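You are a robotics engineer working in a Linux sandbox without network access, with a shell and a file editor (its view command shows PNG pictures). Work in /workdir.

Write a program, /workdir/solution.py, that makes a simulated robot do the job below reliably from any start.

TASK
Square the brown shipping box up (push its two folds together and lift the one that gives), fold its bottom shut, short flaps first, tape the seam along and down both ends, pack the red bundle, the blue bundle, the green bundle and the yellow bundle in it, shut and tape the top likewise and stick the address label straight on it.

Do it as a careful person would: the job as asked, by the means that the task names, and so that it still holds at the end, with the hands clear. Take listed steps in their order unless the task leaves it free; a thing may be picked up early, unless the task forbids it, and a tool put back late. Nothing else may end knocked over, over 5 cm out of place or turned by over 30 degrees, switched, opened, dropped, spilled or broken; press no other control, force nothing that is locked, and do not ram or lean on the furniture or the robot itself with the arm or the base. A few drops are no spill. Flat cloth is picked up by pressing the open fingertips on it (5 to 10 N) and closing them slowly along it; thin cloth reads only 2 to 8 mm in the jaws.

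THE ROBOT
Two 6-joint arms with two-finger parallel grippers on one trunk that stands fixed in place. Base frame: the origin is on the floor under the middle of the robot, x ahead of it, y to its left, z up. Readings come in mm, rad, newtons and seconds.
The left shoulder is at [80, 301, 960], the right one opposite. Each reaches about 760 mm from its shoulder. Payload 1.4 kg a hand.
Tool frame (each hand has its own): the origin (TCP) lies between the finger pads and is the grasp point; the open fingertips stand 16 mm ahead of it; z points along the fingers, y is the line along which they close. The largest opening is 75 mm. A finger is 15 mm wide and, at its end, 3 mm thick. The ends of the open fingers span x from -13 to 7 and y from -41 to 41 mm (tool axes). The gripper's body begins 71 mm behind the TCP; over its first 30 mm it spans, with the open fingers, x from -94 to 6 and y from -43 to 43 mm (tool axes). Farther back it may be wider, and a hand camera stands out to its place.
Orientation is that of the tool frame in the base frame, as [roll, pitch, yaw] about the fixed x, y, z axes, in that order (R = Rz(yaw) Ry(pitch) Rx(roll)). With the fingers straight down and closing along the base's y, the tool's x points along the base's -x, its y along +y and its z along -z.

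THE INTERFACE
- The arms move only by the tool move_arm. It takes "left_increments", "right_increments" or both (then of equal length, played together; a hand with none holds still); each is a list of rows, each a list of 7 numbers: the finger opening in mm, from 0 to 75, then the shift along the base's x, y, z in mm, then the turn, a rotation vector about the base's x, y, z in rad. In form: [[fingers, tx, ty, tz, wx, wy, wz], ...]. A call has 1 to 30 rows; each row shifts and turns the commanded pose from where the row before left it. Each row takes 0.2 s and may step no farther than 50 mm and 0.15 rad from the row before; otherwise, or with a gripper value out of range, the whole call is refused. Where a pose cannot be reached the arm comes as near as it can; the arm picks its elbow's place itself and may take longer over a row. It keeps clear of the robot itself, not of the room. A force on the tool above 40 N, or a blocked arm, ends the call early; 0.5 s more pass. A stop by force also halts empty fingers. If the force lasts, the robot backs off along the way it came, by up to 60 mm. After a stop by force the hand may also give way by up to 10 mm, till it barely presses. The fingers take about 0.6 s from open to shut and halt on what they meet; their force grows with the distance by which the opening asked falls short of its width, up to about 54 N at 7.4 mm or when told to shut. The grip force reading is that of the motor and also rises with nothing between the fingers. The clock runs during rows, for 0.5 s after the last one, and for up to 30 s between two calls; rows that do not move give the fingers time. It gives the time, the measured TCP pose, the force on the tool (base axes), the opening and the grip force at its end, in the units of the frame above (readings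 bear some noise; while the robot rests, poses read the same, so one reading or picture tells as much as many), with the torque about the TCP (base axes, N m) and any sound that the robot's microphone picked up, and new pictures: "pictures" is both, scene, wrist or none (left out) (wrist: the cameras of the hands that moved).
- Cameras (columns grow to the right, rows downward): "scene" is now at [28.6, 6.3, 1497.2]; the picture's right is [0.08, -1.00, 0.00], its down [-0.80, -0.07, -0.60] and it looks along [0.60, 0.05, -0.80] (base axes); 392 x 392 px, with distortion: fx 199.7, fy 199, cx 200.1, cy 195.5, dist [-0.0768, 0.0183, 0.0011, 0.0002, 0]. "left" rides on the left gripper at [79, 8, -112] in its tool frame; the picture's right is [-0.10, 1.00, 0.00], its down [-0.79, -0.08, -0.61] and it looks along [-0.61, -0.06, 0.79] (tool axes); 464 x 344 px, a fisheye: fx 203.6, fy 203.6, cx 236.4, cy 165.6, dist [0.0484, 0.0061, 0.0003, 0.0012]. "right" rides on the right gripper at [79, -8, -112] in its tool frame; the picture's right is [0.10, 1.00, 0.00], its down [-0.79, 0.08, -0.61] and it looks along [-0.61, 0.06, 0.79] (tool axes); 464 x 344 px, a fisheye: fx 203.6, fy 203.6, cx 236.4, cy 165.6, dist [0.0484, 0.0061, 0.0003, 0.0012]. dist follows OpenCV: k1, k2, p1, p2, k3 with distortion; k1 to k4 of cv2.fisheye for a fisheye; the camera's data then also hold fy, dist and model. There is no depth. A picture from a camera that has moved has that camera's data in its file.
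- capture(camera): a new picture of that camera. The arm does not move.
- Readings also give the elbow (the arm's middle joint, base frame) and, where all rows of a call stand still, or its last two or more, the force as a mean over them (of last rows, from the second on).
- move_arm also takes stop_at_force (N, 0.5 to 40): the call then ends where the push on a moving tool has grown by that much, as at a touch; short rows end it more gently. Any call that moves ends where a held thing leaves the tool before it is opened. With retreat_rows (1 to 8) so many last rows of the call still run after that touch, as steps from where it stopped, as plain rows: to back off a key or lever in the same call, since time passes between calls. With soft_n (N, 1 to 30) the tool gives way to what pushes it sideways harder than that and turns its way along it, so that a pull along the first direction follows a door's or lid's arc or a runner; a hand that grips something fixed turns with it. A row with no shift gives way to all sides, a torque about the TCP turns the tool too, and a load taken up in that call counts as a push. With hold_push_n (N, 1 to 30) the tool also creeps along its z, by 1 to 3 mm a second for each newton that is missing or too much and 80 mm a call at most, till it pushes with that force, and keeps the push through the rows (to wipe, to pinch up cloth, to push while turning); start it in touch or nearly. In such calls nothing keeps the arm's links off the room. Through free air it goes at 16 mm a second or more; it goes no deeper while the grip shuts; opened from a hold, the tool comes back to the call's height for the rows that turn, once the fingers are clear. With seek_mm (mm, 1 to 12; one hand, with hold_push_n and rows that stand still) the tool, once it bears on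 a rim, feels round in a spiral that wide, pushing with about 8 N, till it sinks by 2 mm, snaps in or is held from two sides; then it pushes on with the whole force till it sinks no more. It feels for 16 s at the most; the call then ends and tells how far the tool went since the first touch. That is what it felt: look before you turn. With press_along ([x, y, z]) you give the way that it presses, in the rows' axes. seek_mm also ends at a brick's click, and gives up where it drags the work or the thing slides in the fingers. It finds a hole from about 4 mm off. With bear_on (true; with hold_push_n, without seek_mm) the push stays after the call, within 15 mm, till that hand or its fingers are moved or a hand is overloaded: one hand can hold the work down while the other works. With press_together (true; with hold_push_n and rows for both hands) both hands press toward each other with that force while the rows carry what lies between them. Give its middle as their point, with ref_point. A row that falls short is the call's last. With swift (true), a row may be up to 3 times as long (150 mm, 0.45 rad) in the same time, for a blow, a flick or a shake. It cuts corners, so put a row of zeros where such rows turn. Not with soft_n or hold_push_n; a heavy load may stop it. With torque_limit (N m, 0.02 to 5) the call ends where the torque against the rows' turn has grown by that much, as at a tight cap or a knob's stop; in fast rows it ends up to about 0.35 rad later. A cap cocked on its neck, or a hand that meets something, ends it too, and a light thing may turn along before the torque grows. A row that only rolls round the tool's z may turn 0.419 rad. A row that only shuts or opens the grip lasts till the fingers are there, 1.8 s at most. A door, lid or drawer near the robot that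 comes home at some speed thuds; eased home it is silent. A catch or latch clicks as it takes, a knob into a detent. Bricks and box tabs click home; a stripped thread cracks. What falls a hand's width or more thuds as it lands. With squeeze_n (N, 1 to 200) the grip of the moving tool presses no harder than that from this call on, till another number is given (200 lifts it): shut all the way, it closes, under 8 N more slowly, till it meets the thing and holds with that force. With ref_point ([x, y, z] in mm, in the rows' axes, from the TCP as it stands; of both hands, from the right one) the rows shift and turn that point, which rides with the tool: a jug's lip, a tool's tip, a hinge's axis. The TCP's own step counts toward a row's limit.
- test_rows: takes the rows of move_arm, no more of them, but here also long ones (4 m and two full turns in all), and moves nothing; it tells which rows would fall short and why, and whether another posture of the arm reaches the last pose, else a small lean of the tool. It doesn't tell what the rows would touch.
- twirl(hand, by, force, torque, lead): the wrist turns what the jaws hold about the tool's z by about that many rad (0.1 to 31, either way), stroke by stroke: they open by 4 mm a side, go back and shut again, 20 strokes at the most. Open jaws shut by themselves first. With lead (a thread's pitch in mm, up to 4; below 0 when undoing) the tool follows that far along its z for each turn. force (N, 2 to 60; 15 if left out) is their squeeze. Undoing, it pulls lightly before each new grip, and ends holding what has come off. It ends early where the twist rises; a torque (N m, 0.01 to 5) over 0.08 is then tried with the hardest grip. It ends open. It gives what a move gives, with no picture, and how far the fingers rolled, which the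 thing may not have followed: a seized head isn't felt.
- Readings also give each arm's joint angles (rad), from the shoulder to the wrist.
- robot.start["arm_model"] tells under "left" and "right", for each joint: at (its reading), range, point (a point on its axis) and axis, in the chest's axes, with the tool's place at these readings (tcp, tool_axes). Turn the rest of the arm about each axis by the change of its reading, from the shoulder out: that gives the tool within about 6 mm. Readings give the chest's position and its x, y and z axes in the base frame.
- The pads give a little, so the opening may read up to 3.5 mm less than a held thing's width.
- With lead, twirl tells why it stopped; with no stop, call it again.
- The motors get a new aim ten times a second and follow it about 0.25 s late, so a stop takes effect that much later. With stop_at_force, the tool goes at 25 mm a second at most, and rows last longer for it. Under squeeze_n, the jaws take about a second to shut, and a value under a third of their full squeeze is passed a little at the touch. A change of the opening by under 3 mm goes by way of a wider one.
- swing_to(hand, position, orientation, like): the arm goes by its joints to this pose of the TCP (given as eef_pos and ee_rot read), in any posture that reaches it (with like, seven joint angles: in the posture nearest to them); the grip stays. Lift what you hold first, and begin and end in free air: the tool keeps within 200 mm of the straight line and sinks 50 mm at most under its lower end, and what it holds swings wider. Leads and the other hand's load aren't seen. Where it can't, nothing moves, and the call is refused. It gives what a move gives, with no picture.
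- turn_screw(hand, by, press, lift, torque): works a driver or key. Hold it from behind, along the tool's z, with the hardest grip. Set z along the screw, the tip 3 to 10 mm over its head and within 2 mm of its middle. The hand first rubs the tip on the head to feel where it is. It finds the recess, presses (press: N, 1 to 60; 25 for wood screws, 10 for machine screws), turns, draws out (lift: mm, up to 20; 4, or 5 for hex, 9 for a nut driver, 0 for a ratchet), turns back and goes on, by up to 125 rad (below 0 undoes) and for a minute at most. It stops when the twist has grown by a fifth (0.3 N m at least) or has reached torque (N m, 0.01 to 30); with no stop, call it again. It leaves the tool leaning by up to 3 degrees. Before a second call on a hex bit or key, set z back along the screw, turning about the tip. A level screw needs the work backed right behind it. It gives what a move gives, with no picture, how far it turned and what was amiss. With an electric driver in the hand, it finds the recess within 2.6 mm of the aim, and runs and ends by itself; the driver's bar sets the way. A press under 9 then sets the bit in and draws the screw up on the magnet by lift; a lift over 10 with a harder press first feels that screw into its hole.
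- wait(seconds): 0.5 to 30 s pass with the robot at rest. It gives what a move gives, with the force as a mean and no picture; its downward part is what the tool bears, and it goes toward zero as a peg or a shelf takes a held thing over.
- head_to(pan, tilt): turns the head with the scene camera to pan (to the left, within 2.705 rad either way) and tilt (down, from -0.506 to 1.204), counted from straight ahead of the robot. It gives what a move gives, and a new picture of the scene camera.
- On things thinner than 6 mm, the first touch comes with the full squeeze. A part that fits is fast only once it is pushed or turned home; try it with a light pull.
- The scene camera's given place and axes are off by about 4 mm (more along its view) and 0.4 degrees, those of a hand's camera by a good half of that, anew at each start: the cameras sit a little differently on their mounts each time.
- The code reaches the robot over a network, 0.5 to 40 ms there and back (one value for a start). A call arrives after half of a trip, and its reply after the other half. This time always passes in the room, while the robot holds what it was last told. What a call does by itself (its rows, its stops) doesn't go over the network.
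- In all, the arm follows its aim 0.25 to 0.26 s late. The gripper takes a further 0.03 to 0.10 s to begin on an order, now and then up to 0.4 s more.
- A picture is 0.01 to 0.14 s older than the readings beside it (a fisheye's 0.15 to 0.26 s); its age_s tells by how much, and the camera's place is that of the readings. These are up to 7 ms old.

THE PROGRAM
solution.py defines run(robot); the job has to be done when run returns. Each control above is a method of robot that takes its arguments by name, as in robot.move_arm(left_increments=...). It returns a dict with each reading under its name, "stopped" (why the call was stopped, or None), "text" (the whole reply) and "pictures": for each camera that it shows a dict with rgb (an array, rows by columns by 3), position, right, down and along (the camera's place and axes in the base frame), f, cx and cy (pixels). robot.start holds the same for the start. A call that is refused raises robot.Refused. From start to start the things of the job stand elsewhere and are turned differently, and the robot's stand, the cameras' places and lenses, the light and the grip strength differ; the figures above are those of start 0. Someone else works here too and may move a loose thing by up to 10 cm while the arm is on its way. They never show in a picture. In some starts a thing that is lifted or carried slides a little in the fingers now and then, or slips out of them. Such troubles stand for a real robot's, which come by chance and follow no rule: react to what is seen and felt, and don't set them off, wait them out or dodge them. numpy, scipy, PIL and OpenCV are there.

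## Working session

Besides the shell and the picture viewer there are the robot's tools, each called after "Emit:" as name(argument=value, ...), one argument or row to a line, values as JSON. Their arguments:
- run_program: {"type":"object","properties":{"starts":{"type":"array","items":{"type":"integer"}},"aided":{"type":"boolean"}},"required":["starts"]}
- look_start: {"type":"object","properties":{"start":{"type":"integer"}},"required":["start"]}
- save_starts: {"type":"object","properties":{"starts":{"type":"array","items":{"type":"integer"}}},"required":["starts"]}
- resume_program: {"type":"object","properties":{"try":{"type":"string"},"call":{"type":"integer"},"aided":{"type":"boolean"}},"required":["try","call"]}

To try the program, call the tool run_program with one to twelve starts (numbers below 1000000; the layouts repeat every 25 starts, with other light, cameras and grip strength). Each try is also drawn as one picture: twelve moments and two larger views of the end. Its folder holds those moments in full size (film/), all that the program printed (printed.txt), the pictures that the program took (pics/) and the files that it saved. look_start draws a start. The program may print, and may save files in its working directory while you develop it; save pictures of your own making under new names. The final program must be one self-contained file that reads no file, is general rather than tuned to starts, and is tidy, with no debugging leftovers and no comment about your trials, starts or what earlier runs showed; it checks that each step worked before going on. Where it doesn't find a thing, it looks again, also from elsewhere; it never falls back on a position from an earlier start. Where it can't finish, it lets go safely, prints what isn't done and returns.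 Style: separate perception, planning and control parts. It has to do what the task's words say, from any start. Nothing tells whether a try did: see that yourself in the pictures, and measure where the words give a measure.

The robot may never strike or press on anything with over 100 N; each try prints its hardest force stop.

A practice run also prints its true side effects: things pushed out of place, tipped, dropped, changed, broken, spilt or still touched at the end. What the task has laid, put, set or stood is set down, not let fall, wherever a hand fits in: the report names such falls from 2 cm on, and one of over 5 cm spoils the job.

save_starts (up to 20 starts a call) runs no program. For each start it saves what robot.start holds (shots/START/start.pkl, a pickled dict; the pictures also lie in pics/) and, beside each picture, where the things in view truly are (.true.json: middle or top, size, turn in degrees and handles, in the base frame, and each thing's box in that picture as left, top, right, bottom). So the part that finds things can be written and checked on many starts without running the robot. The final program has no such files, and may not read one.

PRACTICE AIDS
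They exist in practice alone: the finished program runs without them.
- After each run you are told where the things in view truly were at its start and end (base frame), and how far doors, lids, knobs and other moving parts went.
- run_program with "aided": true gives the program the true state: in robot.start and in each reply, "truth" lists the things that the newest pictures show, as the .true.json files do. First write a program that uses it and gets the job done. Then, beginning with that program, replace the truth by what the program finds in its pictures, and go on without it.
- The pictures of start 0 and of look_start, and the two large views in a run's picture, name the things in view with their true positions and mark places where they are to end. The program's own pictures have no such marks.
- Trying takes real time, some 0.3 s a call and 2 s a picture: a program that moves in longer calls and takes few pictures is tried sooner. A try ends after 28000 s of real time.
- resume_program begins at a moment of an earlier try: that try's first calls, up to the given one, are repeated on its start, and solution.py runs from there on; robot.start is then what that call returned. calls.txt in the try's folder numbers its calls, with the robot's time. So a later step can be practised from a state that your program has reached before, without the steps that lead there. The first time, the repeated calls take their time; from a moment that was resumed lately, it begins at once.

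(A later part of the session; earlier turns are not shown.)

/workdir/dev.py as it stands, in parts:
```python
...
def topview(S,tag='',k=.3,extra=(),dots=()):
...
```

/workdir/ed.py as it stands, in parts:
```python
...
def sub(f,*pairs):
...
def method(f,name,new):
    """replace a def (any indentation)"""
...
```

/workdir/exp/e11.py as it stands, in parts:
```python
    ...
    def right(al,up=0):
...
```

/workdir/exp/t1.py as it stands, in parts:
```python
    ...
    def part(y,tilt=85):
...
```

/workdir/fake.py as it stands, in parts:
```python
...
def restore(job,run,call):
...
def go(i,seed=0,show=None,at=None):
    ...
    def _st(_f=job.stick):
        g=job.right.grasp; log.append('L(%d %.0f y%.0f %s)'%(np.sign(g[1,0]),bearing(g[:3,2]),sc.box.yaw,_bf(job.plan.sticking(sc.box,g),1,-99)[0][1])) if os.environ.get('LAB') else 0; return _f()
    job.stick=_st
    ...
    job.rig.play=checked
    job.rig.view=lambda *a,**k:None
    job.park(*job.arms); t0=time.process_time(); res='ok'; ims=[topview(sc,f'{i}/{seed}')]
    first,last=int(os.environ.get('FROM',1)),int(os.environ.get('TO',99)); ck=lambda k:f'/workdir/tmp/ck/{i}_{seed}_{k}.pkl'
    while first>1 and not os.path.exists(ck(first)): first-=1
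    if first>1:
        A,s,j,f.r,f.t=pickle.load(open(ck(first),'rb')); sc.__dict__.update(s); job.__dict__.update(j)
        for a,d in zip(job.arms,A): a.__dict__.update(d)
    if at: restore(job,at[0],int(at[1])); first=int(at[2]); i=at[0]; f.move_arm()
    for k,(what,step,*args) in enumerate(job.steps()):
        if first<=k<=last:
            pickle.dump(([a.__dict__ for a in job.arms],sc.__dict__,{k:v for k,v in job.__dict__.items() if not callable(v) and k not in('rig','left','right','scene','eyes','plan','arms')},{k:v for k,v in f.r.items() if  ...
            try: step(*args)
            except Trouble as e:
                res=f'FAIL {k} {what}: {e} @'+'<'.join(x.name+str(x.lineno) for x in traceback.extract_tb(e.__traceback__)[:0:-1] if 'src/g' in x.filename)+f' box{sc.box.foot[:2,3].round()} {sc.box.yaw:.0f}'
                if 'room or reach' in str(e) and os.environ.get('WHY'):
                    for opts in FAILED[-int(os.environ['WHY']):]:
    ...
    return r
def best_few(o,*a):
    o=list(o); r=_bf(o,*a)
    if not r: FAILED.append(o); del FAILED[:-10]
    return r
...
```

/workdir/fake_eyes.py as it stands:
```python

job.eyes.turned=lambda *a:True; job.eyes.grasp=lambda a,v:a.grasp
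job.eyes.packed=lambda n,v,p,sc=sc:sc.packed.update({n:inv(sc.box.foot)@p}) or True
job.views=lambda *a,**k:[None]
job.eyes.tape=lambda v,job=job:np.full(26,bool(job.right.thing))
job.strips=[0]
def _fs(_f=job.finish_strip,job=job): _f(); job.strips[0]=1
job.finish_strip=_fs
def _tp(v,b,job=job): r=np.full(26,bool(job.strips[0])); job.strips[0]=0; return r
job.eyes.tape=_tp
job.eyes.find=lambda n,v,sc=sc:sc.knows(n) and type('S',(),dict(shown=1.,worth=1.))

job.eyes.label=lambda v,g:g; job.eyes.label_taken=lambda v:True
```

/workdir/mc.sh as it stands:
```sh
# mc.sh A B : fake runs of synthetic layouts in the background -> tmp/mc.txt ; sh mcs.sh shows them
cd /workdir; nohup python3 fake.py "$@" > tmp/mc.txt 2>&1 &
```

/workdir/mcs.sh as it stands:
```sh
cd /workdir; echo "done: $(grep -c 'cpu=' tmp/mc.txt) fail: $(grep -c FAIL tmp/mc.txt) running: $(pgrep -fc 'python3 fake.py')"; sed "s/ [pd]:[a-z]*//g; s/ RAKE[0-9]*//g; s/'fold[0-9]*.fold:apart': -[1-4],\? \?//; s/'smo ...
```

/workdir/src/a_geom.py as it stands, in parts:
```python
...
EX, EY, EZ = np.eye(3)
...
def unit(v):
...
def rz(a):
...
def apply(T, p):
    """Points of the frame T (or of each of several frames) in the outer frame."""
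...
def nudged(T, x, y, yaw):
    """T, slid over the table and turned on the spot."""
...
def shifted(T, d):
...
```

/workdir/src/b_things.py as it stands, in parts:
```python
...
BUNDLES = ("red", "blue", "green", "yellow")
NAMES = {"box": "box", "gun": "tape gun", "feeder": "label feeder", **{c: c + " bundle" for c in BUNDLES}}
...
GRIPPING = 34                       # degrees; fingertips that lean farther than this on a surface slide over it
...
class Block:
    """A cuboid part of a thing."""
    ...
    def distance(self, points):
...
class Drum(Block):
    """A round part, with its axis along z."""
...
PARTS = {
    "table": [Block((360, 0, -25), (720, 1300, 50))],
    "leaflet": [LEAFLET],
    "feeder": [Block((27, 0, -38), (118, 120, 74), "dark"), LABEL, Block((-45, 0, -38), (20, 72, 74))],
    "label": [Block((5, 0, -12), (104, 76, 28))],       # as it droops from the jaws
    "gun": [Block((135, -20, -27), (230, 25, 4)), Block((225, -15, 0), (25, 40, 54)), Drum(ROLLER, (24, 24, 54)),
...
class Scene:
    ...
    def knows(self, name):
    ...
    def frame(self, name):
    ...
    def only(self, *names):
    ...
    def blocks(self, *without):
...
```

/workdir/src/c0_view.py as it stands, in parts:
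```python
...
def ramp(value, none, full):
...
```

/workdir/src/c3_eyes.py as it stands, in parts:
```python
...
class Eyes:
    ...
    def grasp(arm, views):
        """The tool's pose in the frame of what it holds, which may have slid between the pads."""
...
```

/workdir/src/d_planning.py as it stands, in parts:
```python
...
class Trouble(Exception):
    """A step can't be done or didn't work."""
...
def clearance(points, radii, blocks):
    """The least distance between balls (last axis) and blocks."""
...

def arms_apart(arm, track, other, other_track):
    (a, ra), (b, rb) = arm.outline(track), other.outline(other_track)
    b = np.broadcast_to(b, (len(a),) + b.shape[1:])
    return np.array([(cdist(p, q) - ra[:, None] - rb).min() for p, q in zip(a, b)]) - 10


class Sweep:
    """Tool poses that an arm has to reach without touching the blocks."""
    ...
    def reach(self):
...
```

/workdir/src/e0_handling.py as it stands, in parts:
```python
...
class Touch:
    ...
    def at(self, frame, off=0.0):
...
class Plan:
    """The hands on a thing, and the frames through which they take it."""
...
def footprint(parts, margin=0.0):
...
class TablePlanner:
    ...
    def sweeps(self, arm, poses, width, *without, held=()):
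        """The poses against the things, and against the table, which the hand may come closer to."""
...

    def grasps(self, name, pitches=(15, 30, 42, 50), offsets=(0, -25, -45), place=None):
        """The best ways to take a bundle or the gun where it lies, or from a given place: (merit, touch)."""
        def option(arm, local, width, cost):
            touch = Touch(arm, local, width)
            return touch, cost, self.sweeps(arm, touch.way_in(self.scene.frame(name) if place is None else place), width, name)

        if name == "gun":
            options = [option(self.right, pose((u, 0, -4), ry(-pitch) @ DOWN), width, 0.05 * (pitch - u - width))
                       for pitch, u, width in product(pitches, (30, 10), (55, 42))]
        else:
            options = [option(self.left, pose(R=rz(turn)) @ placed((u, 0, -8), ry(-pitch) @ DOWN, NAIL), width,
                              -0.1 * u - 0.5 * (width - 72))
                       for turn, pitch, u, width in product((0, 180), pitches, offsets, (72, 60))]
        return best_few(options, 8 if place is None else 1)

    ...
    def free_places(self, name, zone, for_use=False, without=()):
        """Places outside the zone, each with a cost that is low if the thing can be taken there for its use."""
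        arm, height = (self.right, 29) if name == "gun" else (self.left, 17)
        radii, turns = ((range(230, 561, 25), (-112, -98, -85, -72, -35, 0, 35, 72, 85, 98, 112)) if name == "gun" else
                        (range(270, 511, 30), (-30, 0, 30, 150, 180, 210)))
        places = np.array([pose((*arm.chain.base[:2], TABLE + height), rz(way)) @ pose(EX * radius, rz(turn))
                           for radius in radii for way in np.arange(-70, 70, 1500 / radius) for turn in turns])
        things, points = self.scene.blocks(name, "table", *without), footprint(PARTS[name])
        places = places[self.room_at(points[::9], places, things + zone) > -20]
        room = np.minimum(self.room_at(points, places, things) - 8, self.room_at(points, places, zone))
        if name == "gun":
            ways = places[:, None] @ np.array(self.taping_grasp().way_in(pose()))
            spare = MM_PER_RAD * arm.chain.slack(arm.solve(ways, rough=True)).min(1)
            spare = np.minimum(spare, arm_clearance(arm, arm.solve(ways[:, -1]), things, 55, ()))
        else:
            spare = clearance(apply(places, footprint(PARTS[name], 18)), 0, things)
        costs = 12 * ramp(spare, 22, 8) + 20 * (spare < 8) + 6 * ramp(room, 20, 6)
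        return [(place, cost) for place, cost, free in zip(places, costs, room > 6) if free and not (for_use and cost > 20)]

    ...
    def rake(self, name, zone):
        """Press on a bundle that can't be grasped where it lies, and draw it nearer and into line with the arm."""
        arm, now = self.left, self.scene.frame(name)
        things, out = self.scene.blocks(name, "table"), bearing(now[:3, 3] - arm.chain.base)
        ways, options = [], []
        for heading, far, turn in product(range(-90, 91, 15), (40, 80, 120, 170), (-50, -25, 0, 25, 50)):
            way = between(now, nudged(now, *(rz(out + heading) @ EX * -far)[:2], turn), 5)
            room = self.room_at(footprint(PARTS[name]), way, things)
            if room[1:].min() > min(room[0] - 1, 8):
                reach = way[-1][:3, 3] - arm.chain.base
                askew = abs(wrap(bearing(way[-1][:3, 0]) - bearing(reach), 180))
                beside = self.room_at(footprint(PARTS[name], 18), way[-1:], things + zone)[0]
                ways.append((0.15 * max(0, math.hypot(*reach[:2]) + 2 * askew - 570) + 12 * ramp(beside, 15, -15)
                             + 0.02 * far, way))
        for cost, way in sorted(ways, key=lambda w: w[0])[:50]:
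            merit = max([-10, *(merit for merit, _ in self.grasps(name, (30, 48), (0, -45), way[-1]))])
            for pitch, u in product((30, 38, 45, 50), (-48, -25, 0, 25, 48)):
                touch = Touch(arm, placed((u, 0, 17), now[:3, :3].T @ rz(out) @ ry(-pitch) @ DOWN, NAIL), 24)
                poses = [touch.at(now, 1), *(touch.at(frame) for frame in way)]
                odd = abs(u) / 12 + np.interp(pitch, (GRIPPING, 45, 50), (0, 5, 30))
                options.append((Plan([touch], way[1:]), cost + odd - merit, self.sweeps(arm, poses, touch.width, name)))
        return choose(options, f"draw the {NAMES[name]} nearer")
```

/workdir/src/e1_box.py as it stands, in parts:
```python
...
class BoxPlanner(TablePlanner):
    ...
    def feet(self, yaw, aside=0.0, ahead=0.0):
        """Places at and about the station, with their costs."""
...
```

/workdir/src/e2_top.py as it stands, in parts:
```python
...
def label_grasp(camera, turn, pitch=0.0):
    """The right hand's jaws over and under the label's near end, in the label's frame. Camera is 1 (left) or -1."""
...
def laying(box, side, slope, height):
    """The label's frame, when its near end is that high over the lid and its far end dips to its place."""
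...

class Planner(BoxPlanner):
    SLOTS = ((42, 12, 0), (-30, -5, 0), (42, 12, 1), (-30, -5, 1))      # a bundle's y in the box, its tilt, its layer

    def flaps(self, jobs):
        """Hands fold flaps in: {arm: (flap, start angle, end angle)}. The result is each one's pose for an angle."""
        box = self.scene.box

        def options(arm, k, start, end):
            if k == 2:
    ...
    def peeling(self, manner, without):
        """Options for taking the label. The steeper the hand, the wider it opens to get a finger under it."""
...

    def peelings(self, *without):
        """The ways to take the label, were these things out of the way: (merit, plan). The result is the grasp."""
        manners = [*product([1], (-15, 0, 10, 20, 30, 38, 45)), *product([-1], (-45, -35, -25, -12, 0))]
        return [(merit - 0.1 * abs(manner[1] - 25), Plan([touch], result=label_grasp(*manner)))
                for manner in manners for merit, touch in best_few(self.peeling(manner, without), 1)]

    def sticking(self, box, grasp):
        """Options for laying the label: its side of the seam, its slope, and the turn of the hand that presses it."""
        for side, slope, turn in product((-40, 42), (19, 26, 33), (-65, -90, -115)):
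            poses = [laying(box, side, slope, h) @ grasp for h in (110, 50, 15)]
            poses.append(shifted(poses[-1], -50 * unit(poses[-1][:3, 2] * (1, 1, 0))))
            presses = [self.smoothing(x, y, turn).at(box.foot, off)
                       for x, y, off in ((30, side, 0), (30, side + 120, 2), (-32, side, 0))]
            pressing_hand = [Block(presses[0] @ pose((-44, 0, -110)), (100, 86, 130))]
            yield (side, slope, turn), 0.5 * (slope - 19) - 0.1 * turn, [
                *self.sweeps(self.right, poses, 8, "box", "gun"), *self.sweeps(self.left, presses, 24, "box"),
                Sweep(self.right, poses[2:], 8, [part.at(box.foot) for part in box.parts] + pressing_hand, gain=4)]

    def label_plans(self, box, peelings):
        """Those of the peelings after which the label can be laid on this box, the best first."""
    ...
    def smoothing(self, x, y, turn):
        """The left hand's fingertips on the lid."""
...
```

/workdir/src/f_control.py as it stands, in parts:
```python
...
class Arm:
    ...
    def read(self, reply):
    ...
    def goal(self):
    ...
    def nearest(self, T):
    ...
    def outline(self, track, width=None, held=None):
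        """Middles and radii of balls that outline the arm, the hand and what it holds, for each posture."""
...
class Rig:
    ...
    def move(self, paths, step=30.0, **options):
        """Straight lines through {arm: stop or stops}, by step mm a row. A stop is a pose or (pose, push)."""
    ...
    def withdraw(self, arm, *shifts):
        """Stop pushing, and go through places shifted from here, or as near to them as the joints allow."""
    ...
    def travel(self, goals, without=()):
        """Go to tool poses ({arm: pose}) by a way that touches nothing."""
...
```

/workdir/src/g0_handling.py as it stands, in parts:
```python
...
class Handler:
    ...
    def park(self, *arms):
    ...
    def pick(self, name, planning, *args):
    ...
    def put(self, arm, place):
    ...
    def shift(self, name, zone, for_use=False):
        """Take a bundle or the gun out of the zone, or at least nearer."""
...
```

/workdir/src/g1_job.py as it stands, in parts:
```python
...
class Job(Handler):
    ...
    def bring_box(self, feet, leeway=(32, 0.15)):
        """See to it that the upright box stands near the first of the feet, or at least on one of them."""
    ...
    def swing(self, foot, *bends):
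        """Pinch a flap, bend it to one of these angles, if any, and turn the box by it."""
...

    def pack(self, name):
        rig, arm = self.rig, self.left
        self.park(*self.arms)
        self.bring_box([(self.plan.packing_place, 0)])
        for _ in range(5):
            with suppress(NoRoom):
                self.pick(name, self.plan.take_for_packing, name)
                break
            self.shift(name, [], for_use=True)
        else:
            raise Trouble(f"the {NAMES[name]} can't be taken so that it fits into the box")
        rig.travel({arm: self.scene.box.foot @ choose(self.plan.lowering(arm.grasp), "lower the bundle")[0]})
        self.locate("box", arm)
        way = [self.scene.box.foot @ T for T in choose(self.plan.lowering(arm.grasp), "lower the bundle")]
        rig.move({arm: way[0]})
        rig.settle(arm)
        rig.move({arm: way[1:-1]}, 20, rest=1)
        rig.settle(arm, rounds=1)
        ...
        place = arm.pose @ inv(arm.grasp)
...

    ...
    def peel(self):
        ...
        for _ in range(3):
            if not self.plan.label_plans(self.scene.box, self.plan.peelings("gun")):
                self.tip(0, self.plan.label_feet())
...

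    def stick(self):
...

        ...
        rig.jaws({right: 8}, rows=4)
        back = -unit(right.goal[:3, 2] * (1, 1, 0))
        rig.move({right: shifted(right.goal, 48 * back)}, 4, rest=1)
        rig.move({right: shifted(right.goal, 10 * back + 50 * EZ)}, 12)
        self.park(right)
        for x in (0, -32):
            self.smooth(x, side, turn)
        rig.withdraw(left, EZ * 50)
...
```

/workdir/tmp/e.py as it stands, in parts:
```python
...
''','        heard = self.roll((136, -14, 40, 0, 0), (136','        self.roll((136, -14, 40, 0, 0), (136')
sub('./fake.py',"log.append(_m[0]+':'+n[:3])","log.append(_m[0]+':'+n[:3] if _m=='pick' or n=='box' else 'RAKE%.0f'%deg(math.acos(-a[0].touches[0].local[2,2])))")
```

```bash
cd /workdir && ps aux | grep fake | head -3; pkill -f fake.py; python3 - <<'E'
exec(open('ed.py').read())
sub('d_','''def arms_apart(arm, track, other, other_track):
    (a, ra), (b, rb) = arm.outline(track), other.outline(other_track)''','''def arms_apart(arm, track, other, other_track, *hands):
    (a, ra), (b, rb) = arm.outline(track, *hands), other.outline(other_track, *hands)''',
'''def best_few(''','''class Meeting:
    """Like a sweep, but against the other arm at the start of its own."""

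    def __init__(self, sweep, other):
        self.reach = sweep.reach
        self.room = lambda: 12 + arms_apart(sweep.arm, sweep.track, other.arm, other.track[:1], other.width, ()).min()


def best_few(''')
method('e2','peelings','''
    def peelings(self, *without):
        """The handiest ways to take the label, were these things gone: (merit, plan). The result is the grasp."""
        for camera, turns in ((1, (20, 30, 38, 45)), (1, (10, 0, -15)), (-1, (0, -12, -25, -35, -45))):
            ways = [(merit - 0.2 * abs(turn - 32), Plan([touch], result=label_grasp(camera, turn)))
                    for turn in turns for merit, touch in best_few(self.peeling((camera, turn), without), 1, 3 + 4 * len(without))]
            if ways:
                return ways
        return []
''')
method('e2','sticking','''
    def sticking(self, box, grasp):
        """Options for laying the label: its side of the seam, its slope, and the turn of the hand that presses it."""
        for side, slope, turn in product((-40, 42), (19, 26, 33), (-65, -90, -115)):
            poses = [laying(box, side, slope, h) @ grasp for h in (110, 50, 15)]
            poses += slipping_off(poses[-1])
            presses = [self.smoothing(x, y, turn).at(box.foot, off)
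                       for x, y, off in ((30, side, 0), (30, side + 120, 2), (-32, side, 0))]
            low = Sweep(self.right, poses[2:], 8, [part.at(box.foot) for part in box.parts], gain=4)
            pressing = Sweep(self.left, presses, 24, self.scene.only(*self.FIXED))
            yield (side, slope, turn), 0.5 * (slope - 19) - 0.1 * turn, [
                *self.sweeps(self.right, poses, 8, "box", "gun"), low, pressing, Meeting(low, pressing)]
''')
sub('e2','''class Planner(BoxPlanner):''','''def slipping_off(T):
    """The way by which the hand at T draws its lower finger from under the label, and leaves."""
    back = -unit(T[:3, 2] * (1, 1, 0))
    return [shifted(T, 48 * back), shifted(T, 56 * back + (0, -15, 30))]


class Planner(BoxPlanner):''')
sub('g1','''        back = -unit(right.goal[:3, 2] * (1, 1, 0))
        rig.move({right: shifted(right.goal, 48 * back)}, 4, rest=1)
        rig.move({right: shifted(right.goal, 10 * back + 50 * EZ)}, 12)
''','''        for stop, step in zip(slipping_off(right.goal), (4, 10)):
            rig.move({right: stop}, step, rest=1)
''')
E
sed -i "s/pgrep -fc 'python3 fake.py'/pgrep -fc 'fake[.]py'/" mcs.sh; LAB=1 FROM=13 sh mc.sh $(seq 0 14) $(seq 100 119); sleep 240; sh mcs.sh
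```

```text
done: 35 fail: 1 running: 0
0/0 ok L(1 30 y0 (-40, 19, -65)) {} t=779 cpu=5
1/0 ok L(1 45 y0 (-40, 19, -65)) {} t=828 cpu=9
2/0 ok L(1 38 y0 (-40, 26, -65))  t=782 cpu=8
3/0 ok L(1 38 y0 (-40, 26, -65))  t=758 cpu=6
4/0 ok L(1 38 y0 (-40, 26, -65))  t=842 cpu=7
5/0 ok L(1 38 y0 (-40, 19, -65)) {} t=784 cpu=6
6/0 ok L(1 38 y0 (-40, 26, -65))  t=804 cpu=5
7/0 ok L(1 38 y0 (-40, 26, -65))  t=759 cpu=6
8/0 ok L(1 20 y12 (-40, 33, -65))  t=811 cpu=4
9/0 ok L(1 20 y0 (-40, 26, -65))  t=814 cpu=7
10/0 ok L(1 38 y0 (-40, 19, -65)) {} t=786 cpu=6
11/0 ok L(1 30 y0 (-40, 19, -65)) {} t=826 cpu=5
12/0 ok L(1 38 y0 (-40, 26, -65))  t=797 cpu=7
13/0 ok L(1 20 y0 (-40, 26, -65))  t=777 cpu=5
14/0 ok L(1 38 y0 (-40, 26, -65))  t=763 cpu=7
100/0 ok L(1 38 y0 (-40, 26, -65))  t=784 cpu=7
102/0 ok L(1 20 y0 (-40, 19, -65)) {} t=783 cpu=5
103/0 ok L(1 20 y12 (-40, 33, -65))  t=810 cpu=5
104/0 ok L(1 20 y0 (-40, 26, -65))  t=780 cpu=8
105/0 ok L(1 38 y0 (-40, 26, -65))  t=772 cpu=8
106/0 ok L(1 20 y0 (-40, 26, -65))  t=776 cpu=8
101/0 FAIL 13 sticking the label on: there is no free way for the right arm @park44<stick440<label390 box[435.  20.] -27
    right [321.  15. 894.] q[ 69.  53.  70.  73. 154.  15.] slack j4:15@0  apart [11.42]
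    right [ 200. -560. 1000.] q[-58.  16.  82.  85.  90.  -7.] slack j4:3@0  apart [369.61] L(-1 0 y-27 (-40, 26, -65))  t=704 cpu=38
107/0 ok L(1 20 y12 (-40, 33, -65))  t=760 cpu=6
108/0 ok L(1 20 y0 (-40, 26, -65))  t=768 cpu=9
109/0 ok L(1 38 y0 (-40, 26, -65))  t=807 cpu=8
110/0 ok L(1 38 y0 (-40, 26, -65))  t=768 cpu=7
111/0 ok L(1 10 y12 (-40, 26, -65))  t=804 cpu=5
112/0 ok L(1 20 y12 (-40, 33, -65))  t=830 cpu=5
113/0 ok L(1 20 y0 (-40, 26, -65))  t=812 cpu=5
115/0 ok L(1 20 y0 (-40, 26, -65))  t=809 cpu=4
114/0 ok L(1 38 y0 (-40, 26, -65))  t=728 cpu=8
116/0 ok L(1 10 y12 (-40, 26, -65))  t=797 cpu=6
117/0 ok L(1 38 y0 (-40, 26, -65))  t=778 cpu=8
118/0 ok L(1 38 y0 (-40, 26, -65))  t=775 cpu=7
119/0 ok L(1 38 y0 (-40, 19, -65)) {} t=777 cpu=8
```

```bash
cd /workdir && python3 - <<'E'
exec(open('ed.py').read())
sub('g1','''        self.park(right)
        for x in (0, -32):
''','''        rig.withdraw(left, EZ * 40)
        self.park(*self.arms)
        rig.travel({left: self.plan.smoothing(0, side, turn).at(box.foot, 1)})
        for x in (0, -32):
''')
sub('g1','''        self.bring_box([(self.plan.packing_place, 0)])
        for _ in range(5):
            with suppress(NoRoom):
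                self.pick(name, self.plan.take_for_packing, name)
                break
            self.shift(name, [], for_use=True)
''','''        for _ in range(6):
            self.bring_box([(self.plan.packing_place, 0)])
            with suppress(NoRoom):
                self.pick(name, self.plan.take_for_packing, name)
                break
            self.lay_ready(name)
''','''    def pack(self, name):''','''    def lay_ready(self, name):
        """Shift a bundle to where it can be taken for packing. If it is hemmed in, first shift what lies nearest."""
        zone = [Block(self.plan.packing_place, (290, 240, 400))]
        with suppress(NoRoom):
            return self.shift(name, zone, for_use=True)
        for neighbour in self.plan.neighbours(name):
            with suppress(NoRoom):
                if neighbour == "box":
                    self.swing(self.plan.feet(0, aside=-25)[0][0])
                else:
                    self.shift(neighbour, zone + [Drum(self.scene.frame(name), (260, 260, 200))])
                return self.shift(name, zone, for_use=True)
        raise Trouble(f"the {NAMES[name]} is out of the hand's reach")

    def pack(self, name):''')
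sub('e0','''    def grasps(self, name, pitches=(15, 30, 42, 50),''','''    def neighbours(self, name):
        """The box and the bundles that lie close to a bundle, the nearest first."""
        points = apply(self.scene.frame(name), footprint(PARTS[name]))
        gaps = {other: min(block.distance(points).min() for block in self.scene.only(other))
                for other in ("box", *BUNDLES) if other != name and other not in self.scene.packed and self.scene.knows(other)}
        return [other for other in sorted(gaps, key=gaps.get) if gaps[other] < 150]

    def grasps(self, name, pitches=(0, 15, 30, 42, 50),''',
'product(range(-90, 91, 15), (40, 80, 120, 170), (-50, -25, 0, 25, 50))','product((*range(-90, 91, 15), 120, 150, 180, 210, 240), (40, 80, 120, 170), range(-50, 51, 25))',
'''                ways.append((0.15 * max(0, math.hypot(*reach[:2]) + 2 * askew - 570) + 12 * ramp(beside, 15, -15)
                             + 0.02 * far, way))''','''                awkward = max(0, math.hypot(*reach[:2]) + 2 * askew - 570, 320 - math.hypot(*reach[:2]))
                ways.append((0.15 * awkward + 12 * ramp(beside, 15, -15) + 0.02 * far, way))''',
'''            for pitch, u in product((30, 38, 45, 50), (-48''','''            for pitch, u in product((12, 30, 38, 45, 50), (-48''',
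'np.interp(pitch, (GRIPPING, 45, 50), (0, 5, 30))','np.interp(pitch, (12, GRIPPING, 45, 50), (4, 0, 5, 30))',
'self.grasps(name, (30, 48), (0, -45), way[-1])','self.grasps(name, (10, 30, 48), (0, -45), way[-1])',
'(range(270, 511, 30),','(range(290, 511, 27),')
sub('./fake.py',"    if at: restore(","""    if os.environ.get('SCATTER'):
        R=np.random.default_rng(i+1000*int(os.environ['SCATTER'])); ck=lambda k:'/dev/null'
        for n in BUNDLES:
            old=sc.frame(n)
            for _ in range(50):
                sc.put(n,nudged(old,*(rz(R.uniform(0,360))@EX*R.uniform(50,100))[:2],R.uniform(-60,60))); P=apply(sc.frame(n),footprint(PARTS[n]))
                if clearance(P,0,sc.blocks(n,'table')+[Block(job.plan.packing_place,(250,180,300))])>4 and (sc.only('table')[0].distance(P*(1,1,0)+(0,0,735))<0).all() and np.hypot(*(sc.frame(n)[:2,3]-(60,300)))<720: break
            else: sc.put(n,old)
        ims=[topview(sc,str(i))]
    if at: restore(""")
E
SCATTER=1 FROM=7 TO=10 sh mc.sh $(seq 0 14) $(seq 100 119); sleep 420; sh mcs.sh
```

```text
done: 35 fail: 0 running: 0
9/0 ok {'lay_ready364.reach:lred': 0} t=537 cpu=12
101/0 ok {'lay_ready364.reach:lyellow': 0} t=483 cpu=11
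110/0 ok {'lay_ready364.reach:lyellow': 0} t=481 cpu=10
106/0 ok {'lay_ready364.reach:lgreen': 0, 'lay_ready370.reach:lyellow': 0} t=506 cpu=51
118/0 ok {'lay_ready364.reach:lyellow': 0} t=472 cpu=7
```

```bash
cd /workdir && ls && wc -l src/*.py && cat mk.py && cat exp/j.py && cat fk.sh
```

```text
bak
brief.py
dev.py
dry.py
ed.py
exp
fake.py
fake_eyes.py
fit.py
fk.sh
fkall.sh
flapsat.py
jb.py
jerr.py
lab.py
lagq.py
lane.py
legs.py
lid.py
mc.sh
mcs.sh
mk.py
old
out.sh
outs.sh
p_.py
part.sh
percept.py
percept2.py
pics
relayout.py
runs
shots
show.py
solution.py
src
stance.py
start0
tmp
trace.py
zoom.py
   189 src/a_geom.py
   190 src/b_things.py
   128 src/c0_view.py
   149 src/c1_match.py
    97 src/c2_calib.py
   117 src/c3_eyes.py
   164 src/d_planning.py
   176 src/e0_handling.py
   119 src/e1_box.py
   203 src/e2_top.py
   258 src/f_control.py
   189 src/g0_handling.py
   480 src/g1_job.py
  2459 total
# usage: mk.py exp/file.py [try call]   -> builds solution.py (dev build)
import sys,glob,pickle,base64
src=''.join(open(f).read() for f in sorted(glob.glob('/workdir/src/*.py')))
st,n0='',0
if len(sys.argv)>2:
    d=sorted(glob.glob(f'/workdir/runs/{sys.argv[2]}*'))[0]; n0=int(sys.argv[3])
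    st=base64.b64encode([r for r in pickle.load(open(d+'/log.pkl','rb')) if r['n']==n0][0]['state']).decode()
s=src+open('/workdir/exp/model.py').read()+f'FIRST={int((sys.argv+[0]*3)[4])}\nLAST={int((sys.argv+[99]*5)[5])}\nN0={n0}\nSTATE={st!r}\n'+open('/workdir/exp/harness.py').read()+open(sys.argv[1]).read()
compile(s,'solution.py','exec'); open('/workdir/solution.py','w').write(s)
_sh=Eyes.shear
def _s(e,*a):
    r=_sh(e,*a); print(f'[{PROXY.n}] shear {r:.0f}',angles()); return r
Eyes.shear=_s
def main(P):
    jobrun(P,FIRST,LAST,after=lambda job,k:k>1 and snap(str(k)))
_tp=Eyes.tape
def _t(e,*a):
    r=_tp(*a); print(f'[{PROXY.n}] tape',''.join('.#'[int(x)] for x in r)); return r
Eyes.tape=_t
# compact fake: only failures and unusual warnings
cd /workdir; python3 fake.py "$@" 2>&1 | sed "s/ [pd]:[a-z]*//g; s/'fold[0-9]*.fold:apart': -[1-4],\? \?//; s/'smooth[0-9]*.smooth:apart': -[1-5],\? \?//; s/'[a-z_0-9.]*:.slack': -1,\? \?//g" | grep -v "ok \({}\)\? t=" | tail -${T:-30}
```

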